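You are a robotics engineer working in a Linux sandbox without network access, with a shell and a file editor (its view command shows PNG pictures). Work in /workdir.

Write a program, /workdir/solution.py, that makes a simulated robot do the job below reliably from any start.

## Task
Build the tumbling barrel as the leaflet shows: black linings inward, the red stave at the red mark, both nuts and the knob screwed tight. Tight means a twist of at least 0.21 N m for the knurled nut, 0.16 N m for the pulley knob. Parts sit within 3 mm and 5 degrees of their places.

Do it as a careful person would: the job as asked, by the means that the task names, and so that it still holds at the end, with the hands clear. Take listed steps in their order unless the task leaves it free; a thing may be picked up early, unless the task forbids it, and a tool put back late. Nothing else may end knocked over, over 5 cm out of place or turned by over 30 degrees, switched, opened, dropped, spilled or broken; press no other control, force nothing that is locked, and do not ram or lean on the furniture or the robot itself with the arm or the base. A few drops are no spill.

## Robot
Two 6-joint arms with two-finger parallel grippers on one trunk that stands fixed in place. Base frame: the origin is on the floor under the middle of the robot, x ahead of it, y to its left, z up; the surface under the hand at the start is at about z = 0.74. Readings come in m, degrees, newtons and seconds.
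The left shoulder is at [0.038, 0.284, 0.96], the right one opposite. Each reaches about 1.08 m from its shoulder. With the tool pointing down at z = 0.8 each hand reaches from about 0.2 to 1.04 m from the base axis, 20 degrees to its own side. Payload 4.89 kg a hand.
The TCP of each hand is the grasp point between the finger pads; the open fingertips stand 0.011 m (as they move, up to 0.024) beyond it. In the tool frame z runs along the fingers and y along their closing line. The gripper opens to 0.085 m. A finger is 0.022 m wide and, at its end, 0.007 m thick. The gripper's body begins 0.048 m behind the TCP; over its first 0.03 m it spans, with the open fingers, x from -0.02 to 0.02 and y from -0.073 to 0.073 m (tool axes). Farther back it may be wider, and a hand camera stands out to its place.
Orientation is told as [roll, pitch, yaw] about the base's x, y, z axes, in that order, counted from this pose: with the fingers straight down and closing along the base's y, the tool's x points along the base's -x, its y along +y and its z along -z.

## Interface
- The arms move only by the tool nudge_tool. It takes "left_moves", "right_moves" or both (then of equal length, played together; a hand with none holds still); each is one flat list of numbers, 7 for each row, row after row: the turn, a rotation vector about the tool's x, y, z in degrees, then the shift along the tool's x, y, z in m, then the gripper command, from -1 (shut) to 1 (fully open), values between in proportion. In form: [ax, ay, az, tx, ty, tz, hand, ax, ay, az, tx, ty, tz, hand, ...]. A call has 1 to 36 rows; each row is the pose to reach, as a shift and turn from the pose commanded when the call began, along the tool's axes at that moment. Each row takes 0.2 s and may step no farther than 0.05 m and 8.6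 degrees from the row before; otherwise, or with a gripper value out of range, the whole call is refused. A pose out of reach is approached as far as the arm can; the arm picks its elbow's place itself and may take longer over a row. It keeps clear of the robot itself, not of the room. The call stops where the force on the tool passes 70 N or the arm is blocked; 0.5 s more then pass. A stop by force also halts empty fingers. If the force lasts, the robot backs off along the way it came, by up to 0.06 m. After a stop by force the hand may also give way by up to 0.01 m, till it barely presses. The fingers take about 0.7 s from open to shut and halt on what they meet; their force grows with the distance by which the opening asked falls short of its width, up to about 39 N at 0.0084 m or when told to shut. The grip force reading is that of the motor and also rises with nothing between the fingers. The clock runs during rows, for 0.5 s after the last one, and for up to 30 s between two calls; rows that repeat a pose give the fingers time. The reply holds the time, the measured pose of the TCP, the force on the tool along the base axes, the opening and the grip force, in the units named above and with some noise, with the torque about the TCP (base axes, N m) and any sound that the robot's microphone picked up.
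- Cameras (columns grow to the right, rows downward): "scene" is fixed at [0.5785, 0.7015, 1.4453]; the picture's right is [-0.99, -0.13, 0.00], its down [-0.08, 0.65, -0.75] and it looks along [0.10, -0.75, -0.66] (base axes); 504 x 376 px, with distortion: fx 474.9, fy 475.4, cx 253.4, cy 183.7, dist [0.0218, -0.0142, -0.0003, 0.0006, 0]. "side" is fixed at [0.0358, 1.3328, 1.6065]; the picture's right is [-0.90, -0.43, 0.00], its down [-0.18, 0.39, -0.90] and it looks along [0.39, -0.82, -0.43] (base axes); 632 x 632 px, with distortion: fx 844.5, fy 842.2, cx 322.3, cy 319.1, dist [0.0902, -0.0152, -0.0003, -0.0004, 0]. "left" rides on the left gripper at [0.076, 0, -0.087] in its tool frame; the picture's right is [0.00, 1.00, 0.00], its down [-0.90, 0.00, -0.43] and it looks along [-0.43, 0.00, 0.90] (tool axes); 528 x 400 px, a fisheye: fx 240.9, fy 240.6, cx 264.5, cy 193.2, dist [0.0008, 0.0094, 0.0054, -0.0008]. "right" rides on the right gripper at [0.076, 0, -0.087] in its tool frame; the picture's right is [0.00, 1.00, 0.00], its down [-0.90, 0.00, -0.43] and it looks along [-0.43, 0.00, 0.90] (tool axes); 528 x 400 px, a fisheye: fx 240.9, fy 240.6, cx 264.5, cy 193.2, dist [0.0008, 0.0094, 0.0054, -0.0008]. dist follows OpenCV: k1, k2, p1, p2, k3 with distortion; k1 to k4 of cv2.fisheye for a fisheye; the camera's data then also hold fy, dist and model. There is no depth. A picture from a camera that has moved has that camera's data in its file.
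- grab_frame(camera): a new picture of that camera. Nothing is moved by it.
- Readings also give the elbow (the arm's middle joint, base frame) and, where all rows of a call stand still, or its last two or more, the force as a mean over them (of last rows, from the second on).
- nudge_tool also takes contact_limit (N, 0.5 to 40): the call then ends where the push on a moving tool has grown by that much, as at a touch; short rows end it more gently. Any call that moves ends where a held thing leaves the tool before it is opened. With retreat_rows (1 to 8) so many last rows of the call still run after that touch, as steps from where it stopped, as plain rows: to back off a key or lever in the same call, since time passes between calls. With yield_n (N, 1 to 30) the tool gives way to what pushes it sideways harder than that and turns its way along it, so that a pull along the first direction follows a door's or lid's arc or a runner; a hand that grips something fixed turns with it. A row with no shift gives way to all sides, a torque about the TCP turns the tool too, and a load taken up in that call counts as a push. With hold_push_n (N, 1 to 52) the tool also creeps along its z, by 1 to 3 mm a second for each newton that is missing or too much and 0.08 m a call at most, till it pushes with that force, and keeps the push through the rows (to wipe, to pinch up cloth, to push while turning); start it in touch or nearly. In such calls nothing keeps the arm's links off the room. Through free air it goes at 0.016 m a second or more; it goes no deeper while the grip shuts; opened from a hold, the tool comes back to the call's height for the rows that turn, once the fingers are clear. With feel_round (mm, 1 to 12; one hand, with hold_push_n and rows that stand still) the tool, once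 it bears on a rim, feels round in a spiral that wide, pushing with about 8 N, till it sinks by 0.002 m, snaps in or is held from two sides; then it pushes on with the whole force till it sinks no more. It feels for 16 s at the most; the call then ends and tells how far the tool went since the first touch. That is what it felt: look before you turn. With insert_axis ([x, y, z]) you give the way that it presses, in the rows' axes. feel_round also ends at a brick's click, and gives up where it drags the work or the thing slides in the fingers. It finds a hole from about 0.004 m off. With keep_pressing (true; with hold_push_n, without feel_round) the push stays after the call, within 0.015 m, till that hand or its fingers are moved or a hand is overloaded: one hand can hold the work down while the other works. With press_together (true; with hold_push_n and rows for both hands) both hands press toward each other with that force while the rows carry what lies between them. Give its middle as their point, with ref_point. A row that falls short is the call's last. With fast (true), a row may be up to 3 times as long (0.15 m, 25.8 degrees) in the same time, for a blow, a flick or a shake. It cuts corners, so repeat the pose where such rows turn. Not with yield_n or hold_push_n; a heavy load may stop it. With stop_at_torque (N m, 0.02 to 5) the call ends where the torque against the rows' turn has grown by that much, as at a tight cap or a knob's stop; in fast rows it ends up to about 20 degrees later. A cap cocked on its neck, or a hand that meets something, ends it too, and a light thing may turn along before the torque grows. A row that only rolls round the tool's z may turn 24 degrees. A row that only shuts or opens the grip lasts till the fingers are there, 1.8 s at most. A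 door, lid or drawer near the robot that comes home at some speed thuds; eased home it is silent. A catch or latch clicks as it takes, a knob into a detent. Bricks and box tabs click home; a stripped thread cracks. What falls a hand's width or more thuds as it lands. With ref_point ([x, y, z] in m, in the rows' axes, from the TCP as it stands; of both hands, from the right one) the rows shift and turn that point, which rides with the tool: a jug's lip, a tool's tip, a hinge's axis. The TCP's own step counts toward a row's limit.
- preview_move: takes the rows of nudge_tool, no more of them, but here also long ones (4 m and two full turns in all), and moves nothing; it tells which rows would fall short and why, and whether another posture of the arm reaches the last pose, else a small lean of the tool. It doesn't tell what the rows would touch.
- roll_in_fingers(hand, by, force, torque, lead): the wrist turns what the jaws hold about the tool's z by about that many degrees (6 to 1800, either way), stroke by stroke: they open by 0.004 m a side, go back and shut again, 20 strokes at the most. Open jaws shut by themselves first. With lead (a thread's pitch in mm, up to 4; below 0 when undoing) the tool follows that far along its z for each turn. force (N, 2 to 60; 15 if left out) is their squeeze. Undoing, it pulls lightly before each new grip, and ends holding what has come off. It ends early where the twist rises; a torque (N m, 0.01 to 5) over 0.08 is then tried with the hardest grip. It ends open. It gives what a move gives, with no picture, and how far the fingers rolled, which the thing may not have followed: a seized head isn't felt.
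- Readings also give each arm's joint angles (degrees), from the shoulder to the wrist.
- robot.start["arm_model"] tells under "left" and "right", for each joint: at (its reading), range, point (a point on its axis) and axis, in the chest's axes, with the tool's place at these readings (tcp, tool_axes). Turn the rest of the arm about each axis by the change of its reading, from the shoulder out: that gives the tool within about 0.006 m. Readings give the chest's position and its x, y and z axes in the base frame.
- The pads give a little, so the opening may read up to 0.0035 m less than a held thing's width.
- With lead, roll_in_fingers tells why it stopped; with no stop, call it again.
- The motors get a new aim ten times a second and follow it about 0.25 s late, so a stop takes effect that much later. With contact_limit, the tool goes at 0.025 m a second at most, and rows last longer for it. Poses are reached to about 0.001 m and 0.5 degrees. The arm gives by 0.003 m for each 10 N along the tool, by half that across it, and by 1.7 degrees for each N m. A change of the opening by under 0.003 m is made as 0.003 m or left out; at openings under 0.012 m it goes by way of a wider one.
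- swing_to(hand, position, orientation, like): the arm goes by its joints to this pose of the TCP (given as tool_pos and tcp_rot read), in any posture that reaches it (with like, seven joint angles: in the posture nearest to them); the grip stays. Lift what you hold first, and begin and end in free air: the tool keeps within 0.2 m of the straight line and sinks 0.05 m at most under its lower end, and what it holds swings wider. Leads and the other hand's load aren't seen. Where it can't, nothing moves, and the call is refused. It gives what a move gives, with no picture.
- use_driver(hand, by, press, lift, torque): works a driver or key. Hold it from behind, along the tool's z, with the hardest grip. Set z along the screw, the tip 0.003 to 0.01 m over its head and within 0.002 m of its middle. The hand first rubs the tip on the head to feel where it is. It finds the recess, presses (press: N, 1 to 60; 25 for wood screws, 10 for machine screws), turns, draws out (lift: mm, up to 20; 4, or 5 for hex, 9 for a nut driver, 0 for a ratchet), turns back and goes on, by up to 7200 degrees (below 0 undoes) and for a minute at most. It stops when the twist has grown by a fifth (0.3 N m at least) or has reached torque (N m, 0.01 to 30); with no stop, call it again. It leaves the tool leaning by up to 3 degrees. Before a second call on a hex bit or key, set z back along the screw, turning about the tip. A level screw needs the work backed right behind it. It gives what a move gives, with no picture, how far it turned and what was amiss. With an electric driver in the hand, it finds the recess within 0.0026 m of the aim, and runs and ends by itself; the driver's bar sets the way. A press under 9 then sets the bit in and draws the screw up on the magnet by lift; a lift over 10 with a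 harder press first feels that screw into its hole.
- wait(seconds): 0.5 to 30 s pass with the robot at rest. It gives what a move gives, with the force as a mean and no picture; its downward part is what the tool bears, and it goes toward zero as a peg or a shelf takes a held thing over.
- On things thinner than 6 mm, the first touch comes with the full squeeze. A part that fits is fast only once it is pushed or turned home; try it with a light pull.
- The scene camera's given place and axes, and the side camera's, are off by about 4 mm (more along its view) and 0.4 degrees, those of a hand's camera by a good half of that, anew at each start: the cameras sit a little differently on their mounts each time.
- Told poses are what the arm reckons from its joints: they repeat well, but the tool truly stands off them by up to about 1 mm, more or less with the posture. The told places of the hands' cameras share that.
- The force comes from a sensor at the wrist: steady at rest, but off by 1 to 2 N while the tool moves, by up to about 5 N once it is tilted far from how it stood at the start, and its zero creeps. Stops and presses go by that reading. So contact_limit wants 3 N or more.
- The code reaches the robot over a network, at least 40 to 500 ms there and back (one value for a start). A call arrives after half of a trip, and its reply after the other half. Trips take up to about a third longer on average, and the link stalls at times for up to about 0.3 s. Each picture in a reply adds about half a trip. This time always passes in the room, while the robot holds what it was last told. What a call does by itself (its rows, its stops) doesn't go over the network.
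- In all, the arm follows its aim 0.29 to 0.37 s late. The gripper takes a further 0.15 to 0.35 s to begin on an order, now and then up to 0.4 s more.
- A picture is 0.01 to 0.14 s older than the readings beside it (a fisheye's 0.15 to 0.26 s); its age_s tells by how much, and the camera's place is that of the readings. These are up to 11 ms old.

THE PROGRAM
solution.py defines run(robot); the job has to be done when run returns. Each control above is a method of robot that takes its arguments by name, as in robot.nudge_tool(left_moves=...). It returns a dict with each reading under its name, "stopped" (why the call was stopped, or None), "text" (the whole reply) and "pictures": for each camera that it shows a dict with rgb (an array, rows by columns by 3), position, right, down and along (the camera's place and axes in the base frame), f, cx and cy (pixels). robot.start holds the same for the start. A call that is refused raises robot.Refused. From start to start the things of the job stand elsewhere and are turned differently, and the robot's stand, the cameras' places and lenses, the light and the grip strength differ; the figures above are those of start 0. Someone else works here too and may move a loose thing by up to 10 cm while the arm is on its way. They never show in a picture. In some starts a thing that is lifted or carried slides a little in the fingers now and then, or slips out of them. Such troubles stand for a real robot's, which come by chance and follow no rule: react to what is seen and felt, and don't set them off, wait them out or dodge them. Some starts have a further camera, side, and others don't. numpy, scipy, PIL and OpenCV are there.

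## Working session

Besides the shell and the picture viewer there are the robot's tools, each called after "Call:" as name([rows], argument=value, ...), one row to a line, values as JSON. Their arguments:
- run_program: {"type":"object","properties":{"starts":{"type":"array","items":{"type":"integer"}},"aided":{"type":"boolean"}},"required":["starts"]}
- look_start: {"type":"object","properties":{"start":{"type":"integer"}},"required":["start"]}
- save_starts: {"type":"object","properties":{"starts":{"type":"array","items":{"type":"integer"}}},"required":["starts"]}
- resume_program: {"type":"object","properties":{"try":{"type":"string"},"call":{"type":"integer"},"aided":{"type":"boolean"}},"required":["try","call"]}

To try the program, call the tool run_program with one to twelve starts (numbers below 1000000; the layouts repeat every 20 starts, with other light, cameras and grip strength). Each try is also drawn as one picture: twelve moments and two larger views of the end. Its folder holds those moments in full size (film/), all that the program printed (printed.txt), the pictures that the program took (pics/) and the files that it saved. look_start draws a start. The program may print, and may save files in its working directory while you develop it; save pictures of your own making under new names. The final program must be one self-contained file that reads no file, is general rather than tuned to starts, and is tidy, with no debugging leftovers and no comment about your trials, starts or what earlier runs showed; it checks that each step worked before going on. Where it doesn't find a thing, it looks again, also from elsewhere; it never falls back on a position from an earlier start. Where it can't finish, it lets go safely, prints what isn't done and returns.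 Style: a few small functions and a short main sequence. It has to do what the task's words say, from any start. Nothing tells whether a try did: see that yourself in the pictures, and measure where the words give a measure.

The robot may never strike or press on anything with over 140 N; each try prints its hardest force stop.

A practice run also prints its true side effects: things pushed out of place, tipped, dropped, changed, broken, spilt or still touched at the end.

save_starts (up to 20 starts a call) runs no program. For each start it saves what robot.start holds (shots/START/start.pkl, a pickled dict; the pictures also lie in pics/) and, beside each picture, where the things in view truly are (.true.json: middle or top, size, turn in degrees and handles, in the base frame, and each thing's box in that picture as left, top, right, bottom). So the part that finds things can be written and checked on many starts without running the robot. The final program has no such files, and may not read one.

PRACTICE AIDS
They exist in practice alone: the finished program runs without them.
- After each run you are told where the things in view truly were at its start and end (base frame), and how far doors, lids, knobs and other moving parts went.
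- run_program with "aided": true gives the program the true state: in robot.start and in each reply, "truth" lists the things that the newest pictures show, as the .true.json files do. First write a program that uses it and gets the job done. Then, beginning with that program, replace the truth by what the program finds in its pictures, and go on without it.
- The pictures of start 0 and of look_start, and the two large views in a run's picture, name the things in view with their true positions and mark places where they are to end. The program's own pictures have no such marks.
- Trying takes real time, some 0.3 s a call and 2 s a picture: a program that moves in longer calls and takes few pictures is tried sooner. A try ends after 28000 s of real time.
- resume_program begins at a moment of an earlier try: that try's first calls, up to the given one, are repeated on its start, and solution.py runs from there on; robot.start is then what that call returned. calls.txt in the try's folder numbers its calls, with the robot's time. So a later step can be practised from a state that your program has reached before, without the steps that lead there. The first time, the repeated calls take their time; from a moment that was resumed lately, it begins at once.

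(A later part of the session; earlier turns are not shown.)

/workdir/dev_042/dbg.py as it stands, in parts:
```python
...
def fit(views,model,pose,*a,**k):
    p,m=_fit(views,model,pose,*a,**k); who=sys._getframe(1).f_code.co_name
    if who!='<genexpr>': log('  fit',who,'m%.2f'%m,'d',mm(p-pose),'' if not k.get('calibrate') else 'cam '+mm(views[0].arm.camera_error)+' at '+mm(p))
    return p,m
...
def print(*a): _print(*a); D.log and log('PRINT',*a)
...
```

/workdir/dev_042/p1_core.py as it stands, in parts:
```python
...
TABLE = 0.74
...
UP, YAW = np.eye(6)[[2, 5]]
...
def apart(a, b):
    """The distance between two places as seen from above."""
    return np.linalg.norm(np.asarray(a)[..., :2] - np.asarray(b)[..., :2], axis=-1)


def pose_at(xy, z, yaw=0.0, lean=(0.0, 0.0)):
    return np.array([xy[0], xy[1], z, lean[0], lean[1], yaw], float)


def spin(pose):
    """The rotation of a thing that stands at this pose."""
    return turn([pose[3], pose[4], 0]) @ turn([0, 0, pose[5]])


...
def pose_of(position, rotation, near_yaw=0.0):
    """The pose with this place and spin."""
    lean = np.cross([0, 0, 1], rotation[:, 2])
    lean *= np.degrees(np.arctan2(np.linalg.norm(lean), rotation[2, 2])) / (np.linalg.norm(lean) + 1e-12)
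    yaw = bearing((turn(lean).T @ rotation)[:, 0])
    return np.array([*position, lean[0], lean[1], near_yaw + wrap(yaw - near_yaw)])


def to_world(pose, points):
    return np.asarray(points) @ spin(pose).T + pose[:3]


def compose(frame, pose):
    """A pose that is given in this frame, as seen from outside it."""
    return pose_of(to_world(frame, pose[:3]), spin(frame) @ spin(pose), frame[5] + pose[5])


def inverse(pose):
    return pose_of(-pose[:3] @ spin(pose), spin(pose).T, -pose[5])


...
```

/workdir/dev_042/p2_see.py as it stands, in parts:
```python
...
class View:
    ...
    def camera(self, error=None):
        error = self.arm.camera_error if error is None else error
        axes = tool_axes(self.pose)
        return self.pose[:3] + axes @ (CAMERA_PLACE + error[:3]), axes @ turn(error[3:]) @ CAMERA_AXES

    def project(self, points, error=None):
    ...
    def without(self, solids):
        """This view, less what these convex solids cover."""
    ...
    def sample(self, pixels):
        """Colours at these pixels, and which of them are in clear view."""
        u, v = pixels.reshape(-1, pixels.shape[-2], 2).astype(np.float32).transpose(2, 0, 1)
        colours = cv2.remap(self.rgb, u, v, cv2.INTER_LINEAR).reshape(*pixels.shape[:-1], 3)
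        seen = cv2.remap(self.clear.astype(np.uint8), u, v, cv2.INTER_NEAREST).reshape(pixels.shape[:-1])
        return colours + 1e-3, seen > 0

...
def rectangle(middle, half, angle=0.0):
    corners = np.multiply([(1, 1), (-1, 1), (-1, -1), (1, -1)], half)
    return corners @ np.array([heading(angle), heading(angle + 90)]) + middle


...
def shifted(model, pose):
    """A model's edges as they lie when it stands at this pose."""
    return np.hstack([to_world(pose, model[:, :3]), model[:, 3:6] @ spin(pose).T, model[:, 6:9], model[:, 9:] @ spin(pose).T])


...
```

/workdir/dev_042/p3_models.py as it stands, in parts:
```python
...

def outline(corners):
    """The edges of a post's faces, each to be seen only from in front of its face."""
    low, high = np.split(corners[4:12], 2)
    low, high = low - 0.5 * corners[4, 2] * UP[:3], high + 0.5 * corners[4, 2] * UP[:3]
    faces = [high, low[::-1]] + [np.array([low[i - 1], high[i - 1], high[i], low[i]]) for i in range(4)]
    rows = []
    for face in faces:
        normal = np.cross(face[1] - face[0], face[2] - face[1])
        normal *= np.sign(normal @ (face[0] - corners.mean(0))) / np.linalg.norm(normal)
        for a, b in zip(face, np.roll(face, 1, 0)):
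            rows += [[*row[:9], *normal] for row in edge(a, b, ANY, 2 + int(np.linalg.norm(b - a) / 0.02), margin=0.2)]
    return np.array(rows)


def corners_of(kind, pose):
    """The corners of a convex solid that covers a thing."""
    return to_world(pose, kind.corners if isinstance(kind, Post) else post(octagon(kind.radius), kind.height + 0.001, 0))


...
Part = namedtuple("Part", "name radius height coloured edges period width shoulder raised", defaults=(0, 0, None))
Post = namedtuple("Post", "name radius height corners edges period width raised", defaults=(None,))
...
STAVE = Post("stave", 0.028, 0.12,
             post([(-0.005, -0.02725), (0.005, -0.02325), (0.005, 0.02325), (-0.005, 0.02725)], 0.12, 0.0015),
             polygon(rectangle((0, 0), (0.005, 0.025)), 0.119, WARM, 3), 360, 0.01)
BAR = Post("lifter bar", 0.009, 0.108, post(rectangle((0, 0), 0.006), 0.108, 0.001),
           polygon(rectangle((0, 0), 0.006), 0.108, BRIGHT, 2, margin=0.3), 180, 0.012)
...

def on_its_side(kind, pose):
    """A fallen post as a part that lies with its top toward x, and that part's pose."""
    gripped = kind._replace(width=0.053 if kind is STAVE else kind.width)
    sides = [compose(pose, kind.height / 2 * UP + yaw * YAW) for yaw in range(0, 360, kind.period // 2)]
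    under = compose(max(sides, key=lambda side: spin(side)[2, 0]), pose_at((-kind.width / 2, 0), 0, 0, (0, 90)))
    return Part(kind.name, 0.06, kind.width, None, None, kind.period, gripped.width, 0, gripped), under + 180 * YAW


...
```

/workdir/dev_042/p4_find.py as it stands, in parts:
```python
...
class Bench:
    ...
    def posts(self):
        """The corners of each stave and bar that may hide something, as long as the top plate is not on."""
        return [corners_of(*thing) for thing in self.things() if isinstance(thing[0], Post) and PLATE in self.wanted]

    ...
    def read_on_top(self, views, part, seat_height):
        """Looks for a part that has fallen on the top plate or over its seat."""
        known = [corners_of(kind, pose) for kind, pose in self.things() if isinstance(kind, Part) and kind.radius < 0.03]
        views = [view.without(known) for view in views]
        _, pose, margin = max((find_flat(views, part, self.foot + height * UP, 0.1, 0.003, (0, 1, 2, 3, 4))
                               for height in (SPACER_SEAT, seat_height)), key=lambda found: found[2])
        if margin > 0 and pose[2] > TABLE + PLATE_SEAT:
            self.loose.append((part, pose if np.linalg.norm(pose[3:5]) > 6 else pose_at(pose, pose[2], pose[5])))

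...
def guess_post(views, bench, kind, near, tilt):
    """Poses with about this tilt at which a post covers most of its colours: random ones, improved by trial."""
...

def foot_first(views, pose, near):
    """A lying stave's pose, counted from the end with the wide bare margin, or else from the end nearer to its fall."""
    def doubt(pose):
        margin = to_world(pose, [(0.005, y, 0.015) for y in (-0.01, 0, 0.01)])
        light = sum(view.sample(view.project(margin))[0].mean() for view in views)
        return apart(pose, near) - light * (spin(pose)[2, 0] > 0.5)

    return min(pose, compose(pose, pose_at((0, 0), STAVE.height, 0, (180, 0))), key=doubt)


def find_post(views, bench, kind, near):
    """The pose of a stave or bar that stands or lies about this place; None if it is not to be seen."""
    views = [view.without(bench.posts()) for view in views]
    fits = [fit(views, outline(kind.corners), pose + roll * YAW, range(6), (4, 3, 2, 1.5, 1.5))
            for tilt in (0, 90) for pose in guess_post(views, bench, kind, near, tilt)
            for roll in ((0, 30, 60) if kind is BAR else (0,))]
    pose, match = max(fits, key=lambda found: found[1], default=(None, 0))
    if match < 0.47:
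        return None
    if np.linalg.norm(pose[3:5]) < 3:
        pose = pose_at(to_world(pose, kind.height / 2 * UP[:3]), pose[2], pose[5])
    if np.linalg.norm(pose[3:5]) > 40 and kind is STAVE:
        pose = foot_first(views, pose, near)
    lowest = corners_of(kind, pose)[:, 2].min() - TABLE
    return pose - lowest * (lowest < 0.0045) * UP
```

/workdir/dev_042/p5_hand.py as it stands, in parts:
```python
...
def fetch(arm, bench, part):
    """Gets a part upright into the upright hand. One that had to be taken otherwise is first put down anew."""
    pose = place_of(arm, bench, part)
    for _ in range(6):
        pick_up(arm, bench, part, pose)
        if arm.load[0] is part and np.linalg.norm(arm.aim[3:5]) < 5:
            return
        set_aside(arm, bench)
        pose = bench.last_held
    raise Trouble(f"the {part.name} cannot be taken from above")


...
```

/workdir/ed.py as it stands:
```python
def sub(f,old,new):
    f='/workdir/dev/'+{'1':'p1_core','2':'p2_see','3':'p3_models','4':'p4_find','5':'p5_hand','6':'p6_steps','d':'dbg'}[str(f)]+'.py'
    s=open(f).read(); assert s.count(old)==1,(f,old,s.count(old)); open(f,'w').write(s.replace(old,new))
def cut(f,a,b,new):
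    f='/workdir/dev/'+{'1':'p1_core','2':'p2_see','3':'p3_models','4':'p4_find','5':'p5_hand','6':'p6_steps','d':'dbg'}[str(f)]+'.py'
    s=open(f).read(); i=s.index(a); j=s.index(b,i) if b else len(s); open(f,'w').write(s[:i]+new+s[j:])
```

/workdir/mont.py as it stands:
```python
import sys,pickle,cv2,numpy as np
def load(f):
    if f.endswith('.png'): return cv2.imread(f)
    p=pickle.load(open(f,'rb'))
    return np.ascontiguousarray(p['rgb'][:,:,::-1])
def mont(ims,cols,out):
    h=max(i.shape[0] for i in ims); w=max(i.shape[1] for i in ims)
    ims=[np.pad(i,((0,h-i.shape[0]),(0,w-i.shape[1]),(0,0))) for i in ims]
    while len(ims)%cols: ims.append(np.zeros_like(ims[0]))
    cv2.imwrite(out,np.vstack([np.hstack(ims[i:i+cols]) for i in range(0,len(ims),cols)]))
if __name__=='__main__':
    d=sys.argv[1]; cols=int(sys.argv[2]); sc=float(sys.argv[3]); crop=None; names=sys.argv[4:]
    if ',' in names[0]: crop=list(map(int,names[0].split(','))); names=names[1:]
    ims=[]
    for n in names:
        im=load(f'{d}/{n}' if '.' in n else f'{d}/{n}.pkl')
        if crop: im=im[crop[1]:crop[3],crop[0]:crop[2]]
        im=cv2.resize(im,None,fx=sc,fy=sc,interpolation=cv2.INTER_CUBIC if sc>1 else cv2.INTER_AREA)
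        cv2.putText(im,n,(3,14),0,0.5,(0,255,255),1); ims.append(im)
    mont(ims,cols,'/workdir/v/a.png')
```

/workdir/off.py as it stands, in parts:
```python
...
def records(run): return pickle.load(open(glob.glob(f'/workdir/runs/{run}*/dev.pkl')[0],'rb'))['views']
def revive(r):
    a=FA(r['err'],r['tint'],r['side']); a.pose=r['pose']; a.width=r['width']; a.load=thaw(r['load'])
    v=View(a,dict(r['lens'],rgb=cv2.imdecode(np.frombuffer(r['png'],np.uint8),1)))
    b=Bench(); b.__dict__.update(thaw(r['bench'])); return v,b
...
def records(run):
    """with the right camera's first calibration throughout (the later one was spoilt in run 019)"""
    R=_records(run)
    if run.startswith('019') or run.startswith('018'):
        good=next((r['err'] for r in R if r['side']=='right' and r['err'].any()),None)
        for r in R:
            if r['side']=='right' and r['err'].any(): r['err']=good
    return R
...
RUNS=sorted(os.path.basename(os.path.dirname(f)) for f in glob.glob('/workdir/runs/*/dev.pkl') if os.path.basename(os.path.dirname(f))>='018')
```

View /workdir/v/a.png

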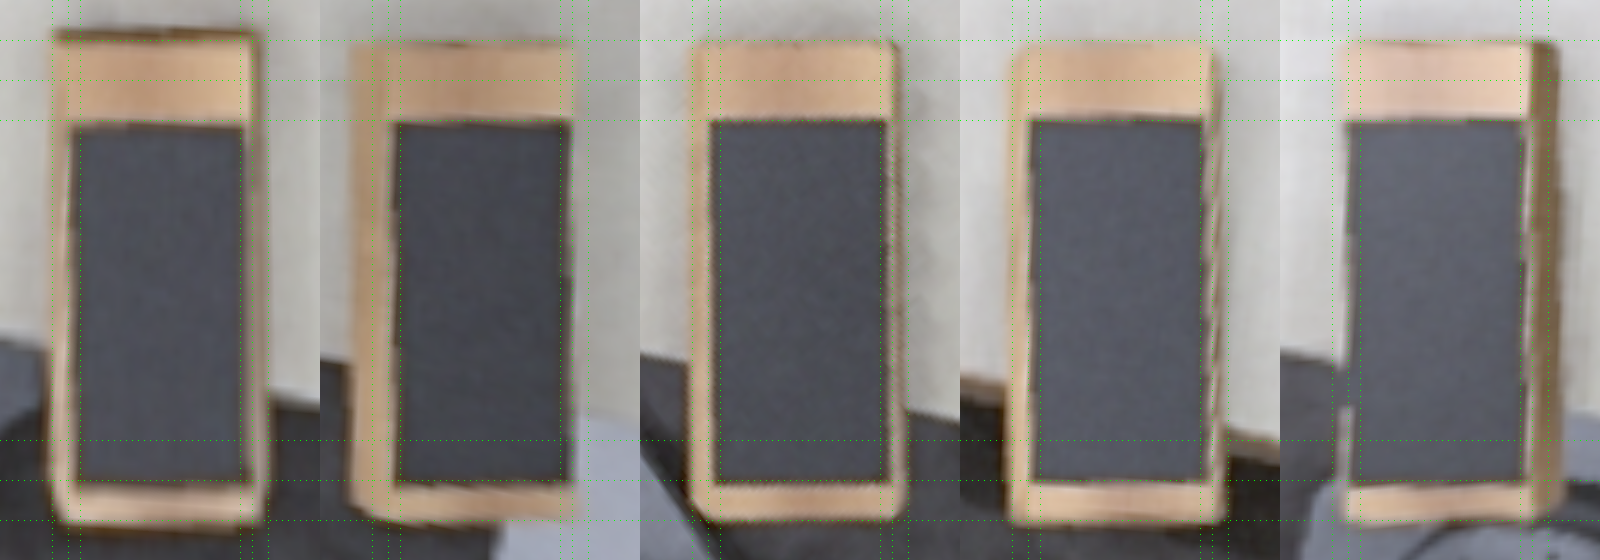

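```bash
cd /workdir && cat > /tmp/e.py <<'E'
from ed import *
cut(4,'def foot_first(',None,'''def foot_first(views, pose, near):
    """A stave's pose, counted from the end with the wide bare margin, or else from the end nearer to its fall."""
    def doubt(pose):
        margin = to_world(pose, [(0.006, y, z) for y in (-0.012, 0, 0.012) for z in (0.013, 0.015, 0.017)])
        rays = [view.camera()[0] - margin[4] for view in views]
        light = sum(view.sample(view.project(margin))[0].mean() * max(0, ray @ spin(pose)[:, 0] / np.linalg.norm(ray) - 0.2)
                    for view, ray in zip(views, rays))
        return apart(pose, near) - 5 * light

    return min(pose, compose(pose, pose_at((0, 0), STAVE.height, 0, (180, 0))), key=doubt)


def laid_flat(views, kind, pose):
    """The best fit of a fallen post among the poses that lie flat on the table."""
    under = on_its_side(kind, pose)[1]
    lying = compose(inverse(under), pose)
    flat, match = fit(views, shifted(outline(kind), lying), pose_at(under, TABLE, under[5]), reaches=(6, 4, 2, 1.5))
    return compose(flat, lying), match


def find_post(views, bench, kind, near):
    """The pose of a stave or bar that stands or lies about this place; None if it is not to be seen."""
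    views = [view.without(bench.posts()) for view in views]
    fits = [fit(views, outline(kind), pose + roll * YAW, range(6), (4, 3, 2, 1.5, 1.5))
            for tilt in (0, 90) for pose in guess_post(views, bench, kind, near, tilt)
            for roll in ((0, 30, 60) if kind is BAR else (0,))]
    flat = [laid_flat(views, kind, pose) for pose, _ in fits if lean_of(pose) > 75]
    pose, match = max(fits + [(pose, match + 0.1) for pose, match in flat], key=lambda found: found[1], default=(None, 0))
    if match < 0.47:
        return None
    if lean_of(pose) < 3:
        pose = pose_at(to_world(pose, kind.height / 2 * UP[:3]), pose[2], pose[5])
    lowest = corners_of(kind, pose)[:, 2].min() - TABLE
    pose = pose - lowest * (lowest < 0.0045) * UP
    return foot_first(views, pose, near) if kind is STAVE else pose
''')
sub(1,'''def spin(pose):''','''def lean_of(pose):
    return np.linalg.norm(pose[3:5])


def spin(pose):''')
sub(3,'''def outline(corners):
    """The edges of a post's faces, each to be seen only from in front of its face."""
''','''def outline(kind):
    """The edges of a post's faces, each to be seen only from in front of its face."""
    corners = kind.corners
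''')
sub(4,"np.linalg.norm(pose[3:5]) > 6","lean_of(pose) > 6")
sub(5,"np.linalg.norm(arm.aim[3:5]) < 5","lean_of(arm.aim) < 5")
E
python3 /tmp/e.py
cat > f54.py <<'E'
from off import *
import time,off
FITS=[]
_fit=fit
def fit2(*a,**k):
    r=_fit(*a,**k); FITS.append((len(a)>3,r)); return r
off.fit=fit2
def sets():
    for run in RUNS:
        R=[r for r in records(run) if r['who']=='views_round']
        for i in range(0,len(R)-4,5): yield run,R[i:i+5]
G={}
try: G=pickle.load(open('v/guess.pkl','rb'))
except Exception: pass
_guess=guess_post
def guess2(views,bench,kind,near,tilt):
    if (KEY,tilt) not in G: G[KEY,tilt]=list(_guess(views,bench,kind,near,tilt))
    return G[KEY,tilt]
off.guess_post=guess2
for run,S in sets():
    if run<'028' or (len(sys.argv)>1 and not any(a in run for a in sys.argv[1:])): continue
    V=[revive(r)[0] for r in S]; b=revive(S[0])[1]; kind,near=b.stray,b.last_held; KEY=run,S[0]['n']
    st=pickle.load(open(f'runs/{run}/dev.pkl','rb'))['states']; st=st[min(k for k in st if k>=3)]
    b.to_tall=st['bench']['to_tall']; FITS.clear(); t=time.time(); P=find_post(V,b,kind,near)
    fr=max([r[1] for f,r in FITS if f],default=0); fl=max([r[1] for f,r in FITS if not f],default=0)
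    pose=near if P is None else P; c=to_world(pose,[0,0,kind.height/2])
    T=[x for r in S for x in r['truth'] or [] if kind.name in x['name'] and 'holder' not in x['name']]
    T=min(T,key=lambda x:np.linalg.norm(x['centre']-c)) if T else dict(centre=c*np.nan,tilt='?')
    print(run,S[0]['n'],kind.name[:5],'NONE' if P is None else '','free %.2f flat %.2f'%(fr,fl),'err',((c-T['centre'])*1000).round(1),'tilt %.1f'%lean_of(pose),T['tilt'],'up %.2f'%spin(pose)[2,0],'z %.1f'%(c[2]*1000),flush=True)
pickle.dump(G,open('v/guess.pkl','wb'))
E
time python3 f54.py
```

```text
Traceback (most recent call last):
  File "/workdir/f54.py", line 24, in <module>
    b.to_tall=st['bench']['to_tall']; FITS.clear(); t=time.time(); P=find_post(V,b,kind,near)
                                                                     ~~~~~~~~~^^^^^^^^^^^^^^^
  File "sol", line 972, in find_post
  File "/workdir/f54.py", line 17, in guess2
    if (KEY,tilt) not in G: G[KEY,tilt]=list(_guess(views,bench,kind,near,tilt))
                                        ~~~~^^^^^^^^^^^^^^^^^^^^^^^^^^^^^^^^^^^^
  File "sol", line 908, in guess_post
AttributeError: 'tuple' object has no attribute 'corners'

real	0m2.135s
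user	0m0.767s
sys	0m1.508s
```

```bash
cd /workdir && sed -i 's/; KEY=run,S\[0\]\[.n.\]$/; KEY=run,S[0]["n"]\n    if not isinstance(kind,Post): kind,near=kind/' f54.py && time python3 f54.py
```

```text
028_start15 61 stave  free 0.80 flat 0.00 err [ -0.1  -0.2 120. ] tilt 0.0 0 up 0.00 z 920.0
028_start19 32 lifte  free 0.80 flat 0.00 err [-0.3 -0.3  0. ] tilt 0.0 0 up 0.00 z 794.0
028_start4 62 stave  free 0.59 flat 0.28 err [  0.3   0.2 119.7] tilt 0.0 0 up 0.00 z 925.7
029_start11 19 lifte  free 0.80 flat 0.11 err [-1.   0.6  0.5] tilt 0.0 0 up 0.00 z 824.5
029_start11 35 stave  free 0.81 flat 0.41 err [-1.1  0.7 -1.2] tilt 85.8 86 up -0.95 z 755.8
029_start11 40 stave  free 0.64 flat 0.24 err [ -0.6  -0.3 120. ] tilt 0.0 180 up 0.00 z 920.0
029_start11 55 stave  free 0.62 flat 0.75 err [-0.8  1.2  0. ] tilt 90.0 90 up -1.00 z 745.0
029_start11 64 stave  free 0.75 flat 0.68 err [-1.5  1.4  0. ] tilt 90.0 90 up -1.00 z 745.0
029_start11 69 stave  free 0.74 flat 0.28 err [ -0.5  -0.2 120. ] tilt 0.0 0 up -0.00 z 920.0
029_start11 88 stave  free 0.69 flat 0.28 err [-0.2 -0.5 -0.3] tilt 89.2 90 up 1.00 z 766.7
029_start11 93 stave  free 0.71 flat 0.48 err [ 0.4 -0.4 -0.2] tilt 89.6 90 up 1.00 z 766.8
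029_start11 98 stave  free 0.69 flat 0.45 err [-0.4  0.2 -1.4] tilt 90.6 90 up 0.99 z 765.6
029_start11 103 stave  free 0.66 flat 0.30 err [-0.  -0.7 -0.7] tilt 89.7 90 up 1.00 z 766.3
029_start11 108 stave  free 0.71 flat 0.30 err [ 0.5 -0.5 -0.7] tilt 89.4 90 up 1.00 z 766.3
029_start11 117 stave  free 0.68 flat 0.33 err [-0.5  0.2 -0.1] tilt 92.1 93 up 0.93 z 756.9
029_start11 126 stave  free 0.68 flat 0.35 err [-0.6  0.3  0.3] tilt 92.6 93 up 0.93 z 757.3
029_start11 131 stave  free 0.68 flat 0.28 err [-0.4  0.4 -0.2] tilt 92.0 93 up 0.93 z 756.8
029_start11 136 stave  free 0.60 flat 0.43 err [-1.6  0.7  1.1] tilt 93.1 93 up 0.92 z 758.1
029_start11 141 stave  free 0.67 flat 0.31 err [-0.7 -0.1  0.7] tilt 93.1 93 up 0.93 z 757.7
029_start11 146 stave  free 0.68 flat 0.34 err [-0.7  0.4  0.8] tilt 92.8 93 up 0.92 z 757.8
029_start11 155 stave  free 0.64 flat 0.33 err [-1.  -0.3  0.1] tilt 91.3 91 up 0.91 z 757.1
029_start11 160 stave  free 0.68 flat 0.38 err [-0.3  0.  -0.4] tilt 90.3 91 up 0.90 z 756.6
029_start11 165 stave  free 0.63 flat 0.39 err [-1.3  1.6  2.2] tilt 91.3 91 up 0.87 z 759.2
029_start11 174 stave  free 0.62 flat 0.37 err [-0.5 -0.  -0.5] tilt 90.0 91 up 0.90 z 756.5
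029_start11 179 stave  free 0.66 flat 0.37 err [-0.7  0.1  0.8] tilt 91.1 91 up 0.89 z 757.8
029_start11 184 stave  free 0.50 flat 0.29 err [-1.   0.7  0.5] tilt 90.8 91 up 0.89 z 757.5
029_start11 189 stave  free 0.60 flat 0.35 err [-0.3 -0.3  0.1] tilt 90.8 91 up 0.90 z 757.1
029_start14 27 lifte  free 0.87 flat 0.89 err [ 0.2 -0.3  0. ] tilt 90.0 90 up 0.00 z 746.0
029_start14 32 lifte  free 0.90 flat 0.92 err [ 0.2 -0.3  0. ] tilt 90.0 90 up -0.00 z 746.0
029_start14 37 lifte  free 0.91 flat 0.12 err [ 0.3 -0.3  0. ] tilt 0.0 180 up 0.00 z 794.0
029_start14 54 stave  free 0.88 flat 0.83 err [-0.6  0.2  0. ] tilt 90.0 90 up -1.00 z 745.0
029_start14 59 stave  free 0.82 flat 0.27 err [  0.3  -0.4 120. ] tilt 0.0 180 up 0.00 z 920.0
029_start14 72 stave  free 0.58 flat 0.34 err [-0.4 -0.6  0.8] tilt 91.8 90 up -1.00 z 775.8
029_start14 77 stave  free 0.84 flat 0.44 err [-0.1 -0.1  0.1] tilt 84.3 95 up -0.95 z 757.1
029_start14 82 stave  free 0.87 flat 0.32 err [ -0.4  -0.2 120. ] tilt 0.0 0 up -0.00 z 920.0
029_start14 101 stave  free 0.84 flat 0.31 err [  0.2   0.2 119.8] tilt 0.0 0 up 0.00 z 941.8
036_start10 19 lifte  free 0.73 flat 0.72 err [-0.7 -1.5  0. ] tilt 90.0 90 up -0.00 z 746.0
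036_start10 28 lifte  free 0.76 flat 0.77 err [-0.3 -1.6  0. ] tilt 90.0 90 up -1.00 z 746.0
036_start10 37 lifte  free 0.73 flat 0.73 err [-0.6 -1.4  0. ] tilt 90.0 90 up -1.00 z 746.0
036_start10 46 lifte  free 0.74 flat 0.77 err [-0.6 -1.5  0. ] tilt 90.0 90 up -0.00 z 746.0
036_start10 55 lifte  free 0.78 flat 0.78 err [-0.6 -1.6  0. ] tilt 90.0 90 up -1.00 z 746.0
036_start10 64 lifte  free 0.76 flat 0.76 err [-0.5 -1.5  0. ] tilt 90.0 90 up -1.00 z 746.0
036_start15 27 lifte  free 0.87 flat 0.83 err [-0.   0.9  0. ] tilt 90.0 90 up -1.00 z 746.0
036_start15 32 lifte  free 0.79 flat 0.10 err [-0.7  0.6  0. ] tilt 0.0 180 up 0.00 z 794.0
036_start15 46 lifte  free 0.77 flat 0.00 err [0.6 0.6 0. ] tilt 0.0 0 up 0.00 z 794.0
036_start15 59 stave  free 0.78 flat 0.74 err [ 0.3 -0.1  0. ] tilt 90.0 90 up -1.00 z 745.0
036_start15 68 stave  free 0.81 flat 0.77 err [0.3 0.8 0. ] tilt 90.0 90 up -1.00 z 745.0
036_start15 77 stave  free 0.80 flat 0.80 err [0.4 0.6 0. ] tilt 90.0 90 up -1.00 z 745.0
036_start15 86 stave  free 0.81 flat 0.71 err [0.4 0.5 0.7] tilt 89.5 90 up -1.00 z 745.7
036_start15 95 stave  free 0.79 flat 0.80 err [0.7 0.9 0. ] tilt 90.0 90 up -1.00 z 745.0
036_start15 104 stave  free 0.82 flat 0.70 err [0.4 0.5 1. ] tilt 89.3 90 up -1.00 z 746.0
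036_start3 23 lifte  free 0.81 flat 0.83 err [-0.2 -0.1  0. ] tilt 90.0 90 up 1.00 z 746.0
036_start3 28 lifte  free 0.90 flat 0.11 err [ 0.1 -0.4  0. ] tilt 0.0 180 up 0.00 z 794.0
036_start3 46 stave  free 0.71 flat 0.67 err [-0.4 -0.6  0. ] tilt 90.0 90 up -1.00 z 745.0
036_start3 55 stave  free 0.79 flat 0.65 err [-0.4 -0.5  0.3] tilt 89.8 90 up -1.00 z 745.3
036_start3 64 stave  free 0.77 flat 0.67 err [-0.4 -0.3  1.6] tilt 88.8 90 up -1.00 z 746.6
036_start3 73 stave  free 0.71 flat 0.62 err [-0.5 -0.2  0. ] tilt 90.0 90 up -1.00 z 745.0
036_start3 82 stave  free 0.72 flat 0.63 err [-0.2 -0.5  0. ] tilt 90.0 90 up -1.00 z 745.0
036_start3 91 stave  free 0.71 flat 0.65 err [-0.2 -0.5  0. ] tilt 90.0 90 up -1.00 z 745.0
036_start7 27 lifte  free 0.81 flat 0.82 err [-0.2 -0.6  0. ] tilt 90.0 90 up -0.00 z 746.0
036_start7 36 lifte  free 0.78 flat 0.73 err [-0.2 -0.6  0. ] tilt 90.0 90 up -0.00 z 746.0
036_start7 45 lifte  free 0.74 flat 0.75 err [-0.2 -0.7  0. ] tilt 90.0 90 up -0.00 z 746.0
036_start7 54 lifte  free 0.78 flat 0.76 err [-0.3 -0.6  0. ] tilt 90.0 90 up 0.00 z 746.0
036_start7 63 lifte  free 0.75 flat 0.75 err [ 0.1 -0.8  0. ] tilt 90.0 90 up -1.00 z 746.0
036_start7 72 lifte  free 0.77 flat 0.73 err [ 0.3 -0.9  0. ] tilt 90.0 90 up -1.00 z 746.0
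037_start10 0 lifte  free 0.73 flat 0.72 err [-0.4 -1.5  0. ] tilt 90.0 90 up -1.00 z 746.0
037_start10 9 lifte  free 0.80 flat 0.74 err [-0.4 -1.6  0. ] tilt 90.0 90 up -1.00 z 746.0
037_start10 18 lifte  free 0.81 flat 0.78 err [-0.3 -1.4  0. ] tilt 90.0 90 up 0.00 z 746.0
037_start10 23 lifte  free 0.79 flat 0.00 err [-0.2 -1.7  0. ] tilt 0.0 180 up 0.00 z 794.0
038_start15 0 stave  free 0.74 flat 0.73 err [0.2 0.2 0. ] tilt 90.0 90 up -1.00 z 745.0
038_start15 9 stave  free 0.79 flat 0.78 err [-0.1  0.8  0. ] tilt 90.0 90 up -1.00 z 745.0
038_start15 18 stave  free 0.81 flat 0.78 err [-0.2  0.5  0. ] tilt 90.0 90 up -1.00 z 745.0
038_start15 27 stave  free 0.77 flat 0.76 err [-0.3  0.8  0. ] tilt 90.0 90 up -1.00 z 745.0
038_start15 36 stave  free 0.77 flat 0.76 err [-0.3  0.9  0. ] tilt 90.0 90 up -1.00 z 745.0
038_start15 45 stave  free 0.74 flat 0.74 err [-0.2  0.7  0. ] tilt 90.0 90 up -1.00 z 745.0
038_start15 54 stave  free 0.76 flat 0.72 err [-0.3  0.9  0. ] tilt 90.0 90 up -1.00 z 745.0
039_start15 0 stave  free 0.82 flat 0.77 err [-0.4  0.9  0. ] tilt 90.0 90 up -1.00 z 745.0
040_start15 0 stave  free 0.81 flat 0.78 err [-0.1  0.9  0. ] tilt 90.0 90 up -1.00 z 745.0
040_start15 5 stave  free 0.71 flat 0.03 err [ -0.3   0.  120. ] tilt 0.0 0 up 0.00 z 920.0
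040_start15 14 stave  free 0.68 flat 0.26 err [  0.   -0.1 120. ] tilt 0.0 0 up -0.00 z 920.0
040_start15 23 stave  free 0.67 flat 0.20 err [ -0.5   0.6 120. ] tilt 0.0 0 up -0.00 z 920.0
040_start15 32 stave  free 0.66 flat 0.18 err [ -0.4   0.3 120. ] tilt 0.0 0 up 0.00 z 920.0
040_start15 41 stave  free 0.60 flat 0.26 err [ -0.1  -0.4 120. ] tilt 0.0 0 up 0.00 z 920.0
040_start15 50 stave  free 0.65 flat 0.17 err [ -0.3  -0.2 120. ] tilt 0.0 0 up 0.00 z 920.0
040_start15 59 stave  free 0.70 flat 0.27 err [ -0.4   0.  120. ] tilt 0.0 0 up -0.00 z 920.0
041_start7 0 lifte  free 0.82 flat 0.83 err [-0.2 -0.5  0. ] tilt 90.0 90 up -0.00 z 746.0
041_start7 9 lifte  free 0.81 flat 0.79 err [-0.5 -0.8  0. ] tilt 90.0 90 up -1.00 z 746.0
041_start7 18 lifte  free 0.89 flat 0.83 err [-0.5 -0.5  0. ] tilt 90.0 90 up -1.00 z 746.0
041_start7 27 lifte  free 0.81 flat 0.75 err [-0.7 -0.2  0. ] tilt 90.0 90 up -1.00 z 746.0
041_start7 36 lifte  free 0.77 flat 0.74 err [-0.7 -0.4  0. ] tilt 90.0 90 up -0.00 z 746.0
041_start7 45 lifte  free 0.79 flat 0.73 err [-0.6 -0.5  0. ] tilt 90.0 90 up -1.00 z 746.0
041_start7 55 lifte  free 0.78 flat 0.77 err [-0.7 -0.4  0. ] tilt 90.0 90 up -0.00 z 746.0
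042_start29 60 stave  free 0.64 flat 0.27 err [nan nan nan] tilt 0.0 ? up 0.00 z 920.0
042_start29 70 stave  free 0.62 flat 0.55 err [nan nan nan] tilt 90.0 ? up 1.00 z 745.0
042_start29 75 stave  free 0.84 flat 0.67 err [nan nan nan] tilt 90.5 ? up -1.00 z 745.7
042_start29 84 stave  free 0.78 flat 0.65 err [nan nan nan] tilt 90.5 ? up -1.00 z 745.6
042_start29 93 stave  free 0.77 flat 0.66 err [nan nan nan] tilt 90.5 ? up -1.00 z 745.8
042_start29 102 stave  free 0.75 flat 0.57 err [nan nan nan] tilt 89.1 ? up -1.00 z 745.9
042_start29 107 stave  free 0.62 flat 0.59 err [nan nan nan] tilt 90.0 ? up 1.00 z 745.0
042_start29 116 stave  free 0.75 flat 0.60 err [nan nan nan] tilt 88.8 ? up 1.00 z 748.3
042_start33 38 stave  free 0.73 flat 0.23 err [nan nan nan] tilt 0.0 ? up -0.00 z 920.0
042_start34 28 lifte  free 0.83 flat 0.00 err [nan nan nan] tilt 0.0 ? up 0.00 z 800.7
043_start29 0 stave  free 0.76 flat 0.61 err [-0.7  0.5  1. ] tilt 89.2 90 up -1.00 z 746.0
043_start29 5 stave  free 0.79 flat 0.38 err [ -0.4   0.7 120. ] tilt 0.0 180 up 0.00 z 920.0
044_start29 0 stave  free 0.69 flat 0.56 err [0.2 0.9 8. ] tilt 87.4 90 up 0.98 z 753.0
real	8m18.421s
user	8m16.283s
sys	0m12.754s
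```

```bash
cd /workdir && cat > /tmp/e.py <<'E'
from ed import *
sub(1,'''    lean = np.cross([0, 0, 1], rotation[:, 2])
    lean *= np.degrees(np.arctan2(np.linalg.norm(lean), rotation[2, 2])) / (np.linalg.norm(lean) + 1e-12)
''','''    lean = np.cross([0, 0, 1], rotation[:, 2]) + [1e-10, 0, 0]
    lean *= np.degrees(np.arctan2(np.linalg.norm(lean), rotation[2, 2])) / np.linalg.norm(lean)
''')
sub(3,'''    faces = [high, low[::-1]] + [np.array([low[i - 1], high[i - 1], high[i], low[i]]) for i in range(4)]
''','''    faces = [high, low[::-1]] + [np.array([low[i - 1], high[i - 1], high[i], low[i]]) for i in range(4)]
    if kind is STAVE:
        faces[4] = LINING
''')
sub(3,'''BAR = Post(''','''LINING = np.array([(0.0065, y, z) for y, z in rectangle((0, 0.065), (0.0215, 0.045))])
BAR = Post(''')
sub(3,'''def on_its_side(kind, pose):
    """A fallen post as a part that lies with its top toward x, and that part's pose."""
    gripped = kind._replace(width=0.053 if kind is STAVE else kind.width)
    sides = [compose(pose, kind.height / 2 * UP + yaw * YAW) for yaw in range(0, 360, kind.period // 2)]
    under = compose(max(sides, key=lambda side: spin(side)[2, 0]), pose_at((-kind.width / 2, 0), 0, 0, (0, 90)))
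    return Part(kind.name, 0.06, kind.width, None, None, kind.period, gripped.width, 0, gripped), under + 180 * YAW
''','''def end_for_end(kind, pose):
    return compose(pose, pose_at((0, 0), kind.height, 0, (180, 0)))


def as_fallen(kind, pose):
    """A post that does not stand right as a part, and that part's pose. If it lies, its top is toward x."""
    gripped = kind._replace(width=0.054 if kind is STAVE else kind.width)
    lying = Part(kind.name, 0.06, kind.width, None, None, kind.period, gripped.width, 0, gripped)
    if lean_of(pose) > 140:
        return lying._replace(height=kind.height, period=180, shoulder=0.06, raised=lying), end_for_end(kind, pose)
    sides = [compose(pose, kind.height / 2 * UP + yaw * YAW) for yaw in range(0, 360, kind.period // 2)]
    under = compose(max(sides, key=lambda side: spin(side)[2, 0]), pose_at((-kind.width / 2, 0), 0, 0, (0, 90)))
    return lying, under + 180 * YAW
''')
cut(4,'def foot_first(',None,'''def foot_first(views, pose, near):
    """A stave's pose, counted from the end with the wide bare margin, or else from the end nearer to its fall."""
    def doubt(pose):
        margin = to_world(pose, [(0.0065, y, z) for y in (-0.012, 0, 0.012) for z in (0.013, 0.015, 0.017)])
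        rays = np.array([view.camera()[0] - margin[4] for view in views])
        facing = np.maximum(rays @ spin(pose)[:, 0] / np.linalg.norm(rays, axis=1) - 0.2, 0)
        light = facing @ [view.sample(view.project(margin))[0].mean() for view in views]
        return np.linalg.norm(pose[:3] - near[:3]) - 10 * light

    return min(pose, end_for_end(STAVE, pose), key=doubt)


def laid_flat(views, kind, pose):
    """The best fit of a fallen post among the poses that lie flat on the table."""
    under = as_fallen(kind, pose)[1]
    lying = compose(inverse(under), pose)
    flat, match = fit(views, shifted(outline(kind), lying), pose_at(under, TABLE, under[5]), reaches=(6, 4, 2, 1.5))
    return compose(flat, lying), match + 0.2 * (match > 0.5)


def find_post(views, bench, kind, near):
    """The pose of a stave or bar that stands or lies about this place; None if it is not to be seen."""
    views = [view.without(bench.posts()) for view in views]
    guesses = [pose for tilt in (0, 90) for pose in guess_post(views, bench, kind, near, tilt)]
    if kind is STAVE:
        guesses += [end_for_end(kind, pose) for pose in guesses]
    else:
        guesses += [pose + roll * YAW for pose in guesses for roll in (30, 60)]
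    fits = [fit(views, outline(kind), pose, range(6), (4, 3, 2, 1.5, 1.5)) for pose in guesses]
    fits += [laid_flat(views, kind, pose) for pose, _ in fits if abs(lean_of(pose) - 90) < 15]
    pose, match = max(fits, key=lambda found: found[1], default=(None, 0))
    if match < 0.47:
        return None
    if lean_of(pose) < 3:
        pose = pose_at(to_world(pose, kind.height / 2 * UP[:3]), pose[2], pose[5])
    lowest = corners_of(kind, pose)[:, 2].min() - TABLE
    pose = pose - lowest * (lowest < 0.0045) * UP
    return foot_first(views, pose, near) if kind is STAVE else pose
''')
sub(5,'on_its_side(kind, pose)','as_fallen(kind, pose)')
E
python3 /tmp/e.py; python3 - <<'E'
from off import *
c=STAVE.corners; low,high=np.split(c[4:12],2)
for i in range(4): print(i+2,np.array([low[i - 1], high[i - 1], high[i], low[i]]).mean(0))
print(len(outline(STAVE)))
E
```

```text
2 [-0.005  0.     0.06 ]
3 [ 0.     -0.0253  0.06  ]
4 [0.005 0.    0.06 ]
5 [0.     0.0252 0.06  ]
102
```

```bash
cd /workdir && cat > /tmp/e.py <<'E'
from ed import *
sub(4,'''        return None
    if lean_of(pose) < 3:''','''        return None
    if kind is STAVE:
        pose = foot_first(views, pose, near)
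    if lean_of(pose) < 3:''')
sub(4,'''    pose = pose - lowest * (lowest < 0.0045) * UP
    return foot_first(views, pose, near) if kind is STAVE else pose
''','''    return pose - lowest * (lowest < 0.0045) * UP
''')
E
python3 /tmp/e.py
sed -i "s/^    b.to_tall=st/    if kind is BAR or (run=='029_start11' and S[0]['n']>100 and S[0]['n']%3) or (run[:3] in ('038','036') and S[0]['n']%3): continue\n    b.to_tall=st/" f54.py; time python3 f54.py
```

```text
028_start15 61 stave  free 0.70 flat 0.00 err [-0.2  0.3  0. ] tilt 0.0 0 up 0.00 z 800.0
028_start4 62 stave  free 0.60 flat 0.31 err [ 0.2  0.1 -0.4] tilt 0.0 0 up 0.00 z 805.6
029_start11 35 stave  free 0.80 flat 0.41 err [-1.1  0.7 -1.2] tilt 85.8 86 up -0.95 z 755.8
029_start11 40 stave  free 0.61 flat 0.22 err [-0.8 -0.3  0. ] tilt 179.8 180 up 0.00 z 800.0
029_start11 55 stave  free 0.63 flat 0.76 err [-0.8  1.2  0. ] tilt 90.0 90 up -1.00 z 745.0
029_start11 64 stave  free 0.77 flat 0.69 err [-1.5  1.4  0. ] tilt 90.0 90 up -1.00 z 745.0
029_start11 69 stave  free 0.70 flat 0.37 err [-0.7 -0.2  0. ] tilt 0.0 0 up 0.00 z 800.0
029_start11 88 stave  free 0.62 flat 0.37 err [0.  0.  0.6] tilt 88.2 90 up 1.00 z 767.6
029_start11 93 stave  free 0.67 flat 0.27 err [ 0.1 -0.1  0.7] tilt 88.6 90 up 1.00 z 767.7
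029_start11 98 stave  free 0.63 flat 0.39 err [-0.1 -0.   0.6] tilt 89.0 90 up 1.00 z 767.6
029_start11 108 stave  free 0.68 flat 0.36 err [ 0.3  0.  -0.2] tilt 88.7 90 up 1.00 z 766.8
029_start11 117 stave  free 0.59 flat 0.34 err [-0.7  0.7 -1.6] tilt 91.7 93 up 0.94 z 755.4
029_start11 126 stave  free 0.56 flat 0.28 err [-0.9  0.7 -1.4] tilt 91.3 93 up 0.94 z 755.6
029_start11 141 stave  free 0.61 flat 0.28 err [-0.6  0.3 -0.7] tilt 92.1 93 up 0.94 z 756.3
029_start11 165 stave  free 0.50 flat 0.34 err [-1.   0.9 -0.4] tilt 91.4 91 up 0.92 z 756.6
029_start11 174 stave  free 0.54 flat 0.34 err [-0.5  0.3 -2.5] tilt 90.2 91 up 0.94 z 754.5
029_start11 189 stave  free 0.58 flat 0.36 err [-0.1 -0.2 -0.5] tilt 90.7 91 up 0.91 z 756.5
029_start14 54 stave  free 0.90 flat 0.84 err [-0.6  0.2  0. ] tilt 90.0 90 up -1.00 z 745.0
029_start14 59 stave  free 0.76 flat 0.27 err [ 0.3 -0.4  0. ] tilt 180.1 180 up 0.00 z 800.0
029_start14 72 stave  free 0.59 flat 0.35 err [-0.4 -0.6  0.8] tilt 91.8 90 up -1.00 z 775.8
029_start14 77 stave  free 0.86 flat 0.44 err [-0.1 -0.1  0.1] tilt 84.3 95 up -0.95 z 757.1
029_start14 82 stave  free 0.80 flat 0.36 err [-0.4 -0.2  0. ] tilt 0.0 0 up 0.00 z 800.0
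029_start14 101 stave  free 0.75 flat 0.30 err [ 0.2  0.2 -0.3] tilt 0.0 0 up 0.00 z 821.7
038_start15 0 stave  free 0.74 flat 0.74 err [0.2 0.2 0. ] tilt 90.0 90 up -1.00 z 745.0
038_start15 9 stave  free 0.79 flat 0.78 err [-0.1  0.8  0. ] tilt 90.0 90 up -1.00 z 745.0
038_start15 18 stave  free 0.83 flat 0.79 err [-0.2  0.5  0. ] tilt 90.0 90 up -1.00 z 745.0
038_start15 27 stave  free 0.78 flat 0.77 err [-0.3  0.8  0. ] tilt 90.0 90 up -1.00 z 745.0
038_start15 36 stave  free 0.77 flat 0.77 err [-0.3  0.9  0. ] tilt 90.0 90 up -1.00 z 745.0
038_start15 45 stave  free 0.75 flat 0.76 err [-0.2  0.7  0. ] tilt 90.0 90 up -1.00 z 745.0
038_start15 54 stave  free 0.77 flat 0.74 err [-0.3  0.9  0. ] tilt 90.0 90 up -1.00 z 745.0
039_start15 0 stave  free 0.82 flat 0.77 err [-0.4  0.9  0. ] tilt 90.0 90 up -1.00 z 745.0
040_start15 0 stave  free 0.81 flat 0.78 err [-0.1  0.9  0. ] tilt 90.0 90 up -1.00 z 745.0
040_start15 5 stave  free 0.66 flat 0.09 err [-0.3  0.   0. ] tilt 0.0 0 up 0.00 z 800.0
040_start15 14 stave  free 0.60 flat 0.24 err [ 0.2  0.3 -0. ] tilt 0.0 0 up 0.00 z 800.0
040_start15 23 stave  free 0.64 flat 0.21 err [-0.2  0.3  0. ] tilt 0.0 0 up 0.00 z 800.0
040_start15 32 stave  free 0.65 flat 0.21 err [-0.1  0.   0. ] tilt 0.0 0 up 0.00 z 800.0
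040_start15 41 stave  free 0.65 flat 0.26 err [-0.1  0.1  0. ] tilt 0.0 0 up 0.00 z 800.0
040_start15 50 stave  free 0.65 flat 0.25 err [-0.4  0.1  0. ] tilt 0.0 0 up 0.00 z 800.0
040_start15 59 stave  free 0.64 flat 0.29 err [-0.1  0.1 -0. ] tilt 0.0 0 up 0.00 z 800.0
042_start29 60 stave  free 0.69 flat 0.31 err [nan nan nan] tilt 0.0 ? up 0.00 z 800.0
042_start29 70 stave  free 0.68 flat 0.65 err [nan nan nan] tilt 90.0 ? up 1.00 z 745.0
042_start29 75 stave  free 0.84 flat 0.68 err [nan nan nan] tilt 90.0 ? up -1.00 z 745.0
042_start29 84 stave  free 0.78 flat 0.65 err [nan nan nan] tilt 90.0 ? up -1.00 z 745.0
042_start29 93 stave  free 0.77 flat 0.66 err [nan nan nan] tilt 90.0 ? up -1.00 z 745.0
042_start29 102 stave  free 0.75 flat 0.58 err [nan nan nan] tilt 90.0 ? up -1.00 z 745.0
042_start29 107 stave  free 0.60 flat 0.63 err [nan nan nan] tilt 90.0 ? up 1.00 z 745.0
042_start29 116 stave  free 0.68 flat 0.72 err [nan nan nan] tilt 90.0 ? up 1.00 z 745.0
042_start33 38 stave  free 0.65 flat 0.35 err [nan nan nan] tilt 0.0 ? up 0.00 z 800.0
043_start29 0 stave  free 0.76 flat 0.61 err [-1.   0.7  0. ] tilt 90.0 90 up -1.00 z 745.0
043_start29 5 stave  free 0.78 flat 0.36 err [-0.3  0.7  0.1] tilt 179.8 180 up 0.00 z 800.1
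044_start29 0 stave  free 0.69 flat 0.66 err [-0.2  0.7  0. ] tilt 90.0 90 up 1.00 z 745.0
real	2m9.255s
user	2m5.865s
sys	0m3.251s
```

```bash
cd /workdir && cat > f55.py <<'E'
from off import *
import off
S=[]
for run,n in (('029_start11',88),('029_start11',165),('029_start11',174),('042_start29',70),('042_start29',116),('044_start29',0),('040_start15',14),('029_start14',82),('042_start33',38)):
    R=[r for r in records(run) if n<=r['n']<n+5]; V=[revive(r)[0] for r in R]; b=revive(R[0])[1]
    st=pickle.load(open(f'runs/{run}/dev.pkl','rb'))['states']; b.to_tall=st[min(k for k in st if k>=3)]['bench']['to_tall']
    G=pickle.load(open('v/guess.pkl','rb')); off.guess_post=lambda v,b,k,nr,t: G[(run,n),t]
    S.append(([v.without(b.posts()) for v in V],find_post(V,b,STAVE,b.last_held)))
for x in (.005,.006,.007):
  for y in (.0205,.0215,.0225):
    off.LINING=np.array([(x, a, z) for a, z in rectangle((0, 0.065), (y, 0.045))])
    m=[fit(V,outline(STAVE),p,range(6),(2,1.5,1.5))[1] for V,p in S]; print(x,y,np.round(m,2),'%.3f'%np.mean(m))
E
python3 f55.py
```

```text
0.005 0.0205 [0.51 0.44 0.55 0.62 0.59 0.61 0.59 0.82 0.71] 0.604
0.005 0.0215 [0.59 0.5  0.52 0.67 0.67 0.68 0.65 0.85 0.79] 0.658
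0.005 0.0225 [0.62 0.62 0.64 0.66 0.67 0.65 0.71 0.9  0.8 ] 0.697
0.006 0.0205 [0.5  0.43 0.56 0.62 0.62 0.62 0.55 0.78 0.66] 0.593
0.006 0.0215 [0.62 0.51 0.54 0.68 0.7  0.69 0.62 0.82 0.71] 0.654
0.006 0.0225 [0.63 0.58 0.64 0.68 0.68 0.66 0.65 0.85 0.7 ] 0.674
0.007 0.0205 [0.53 0.44 0.55 0.61 0.66 0.64 0.56 0.76 0.63] 0.598
0.007 0.0215 [0.63 0.51 0.55 0.68 0.67 0.68 0.55 0.76 0.63] 0.627
0.007 0.0225 [0.63 0.56 0.61 0.64 0.68 0.67 0.55 0.77 0.62] 0.638
```

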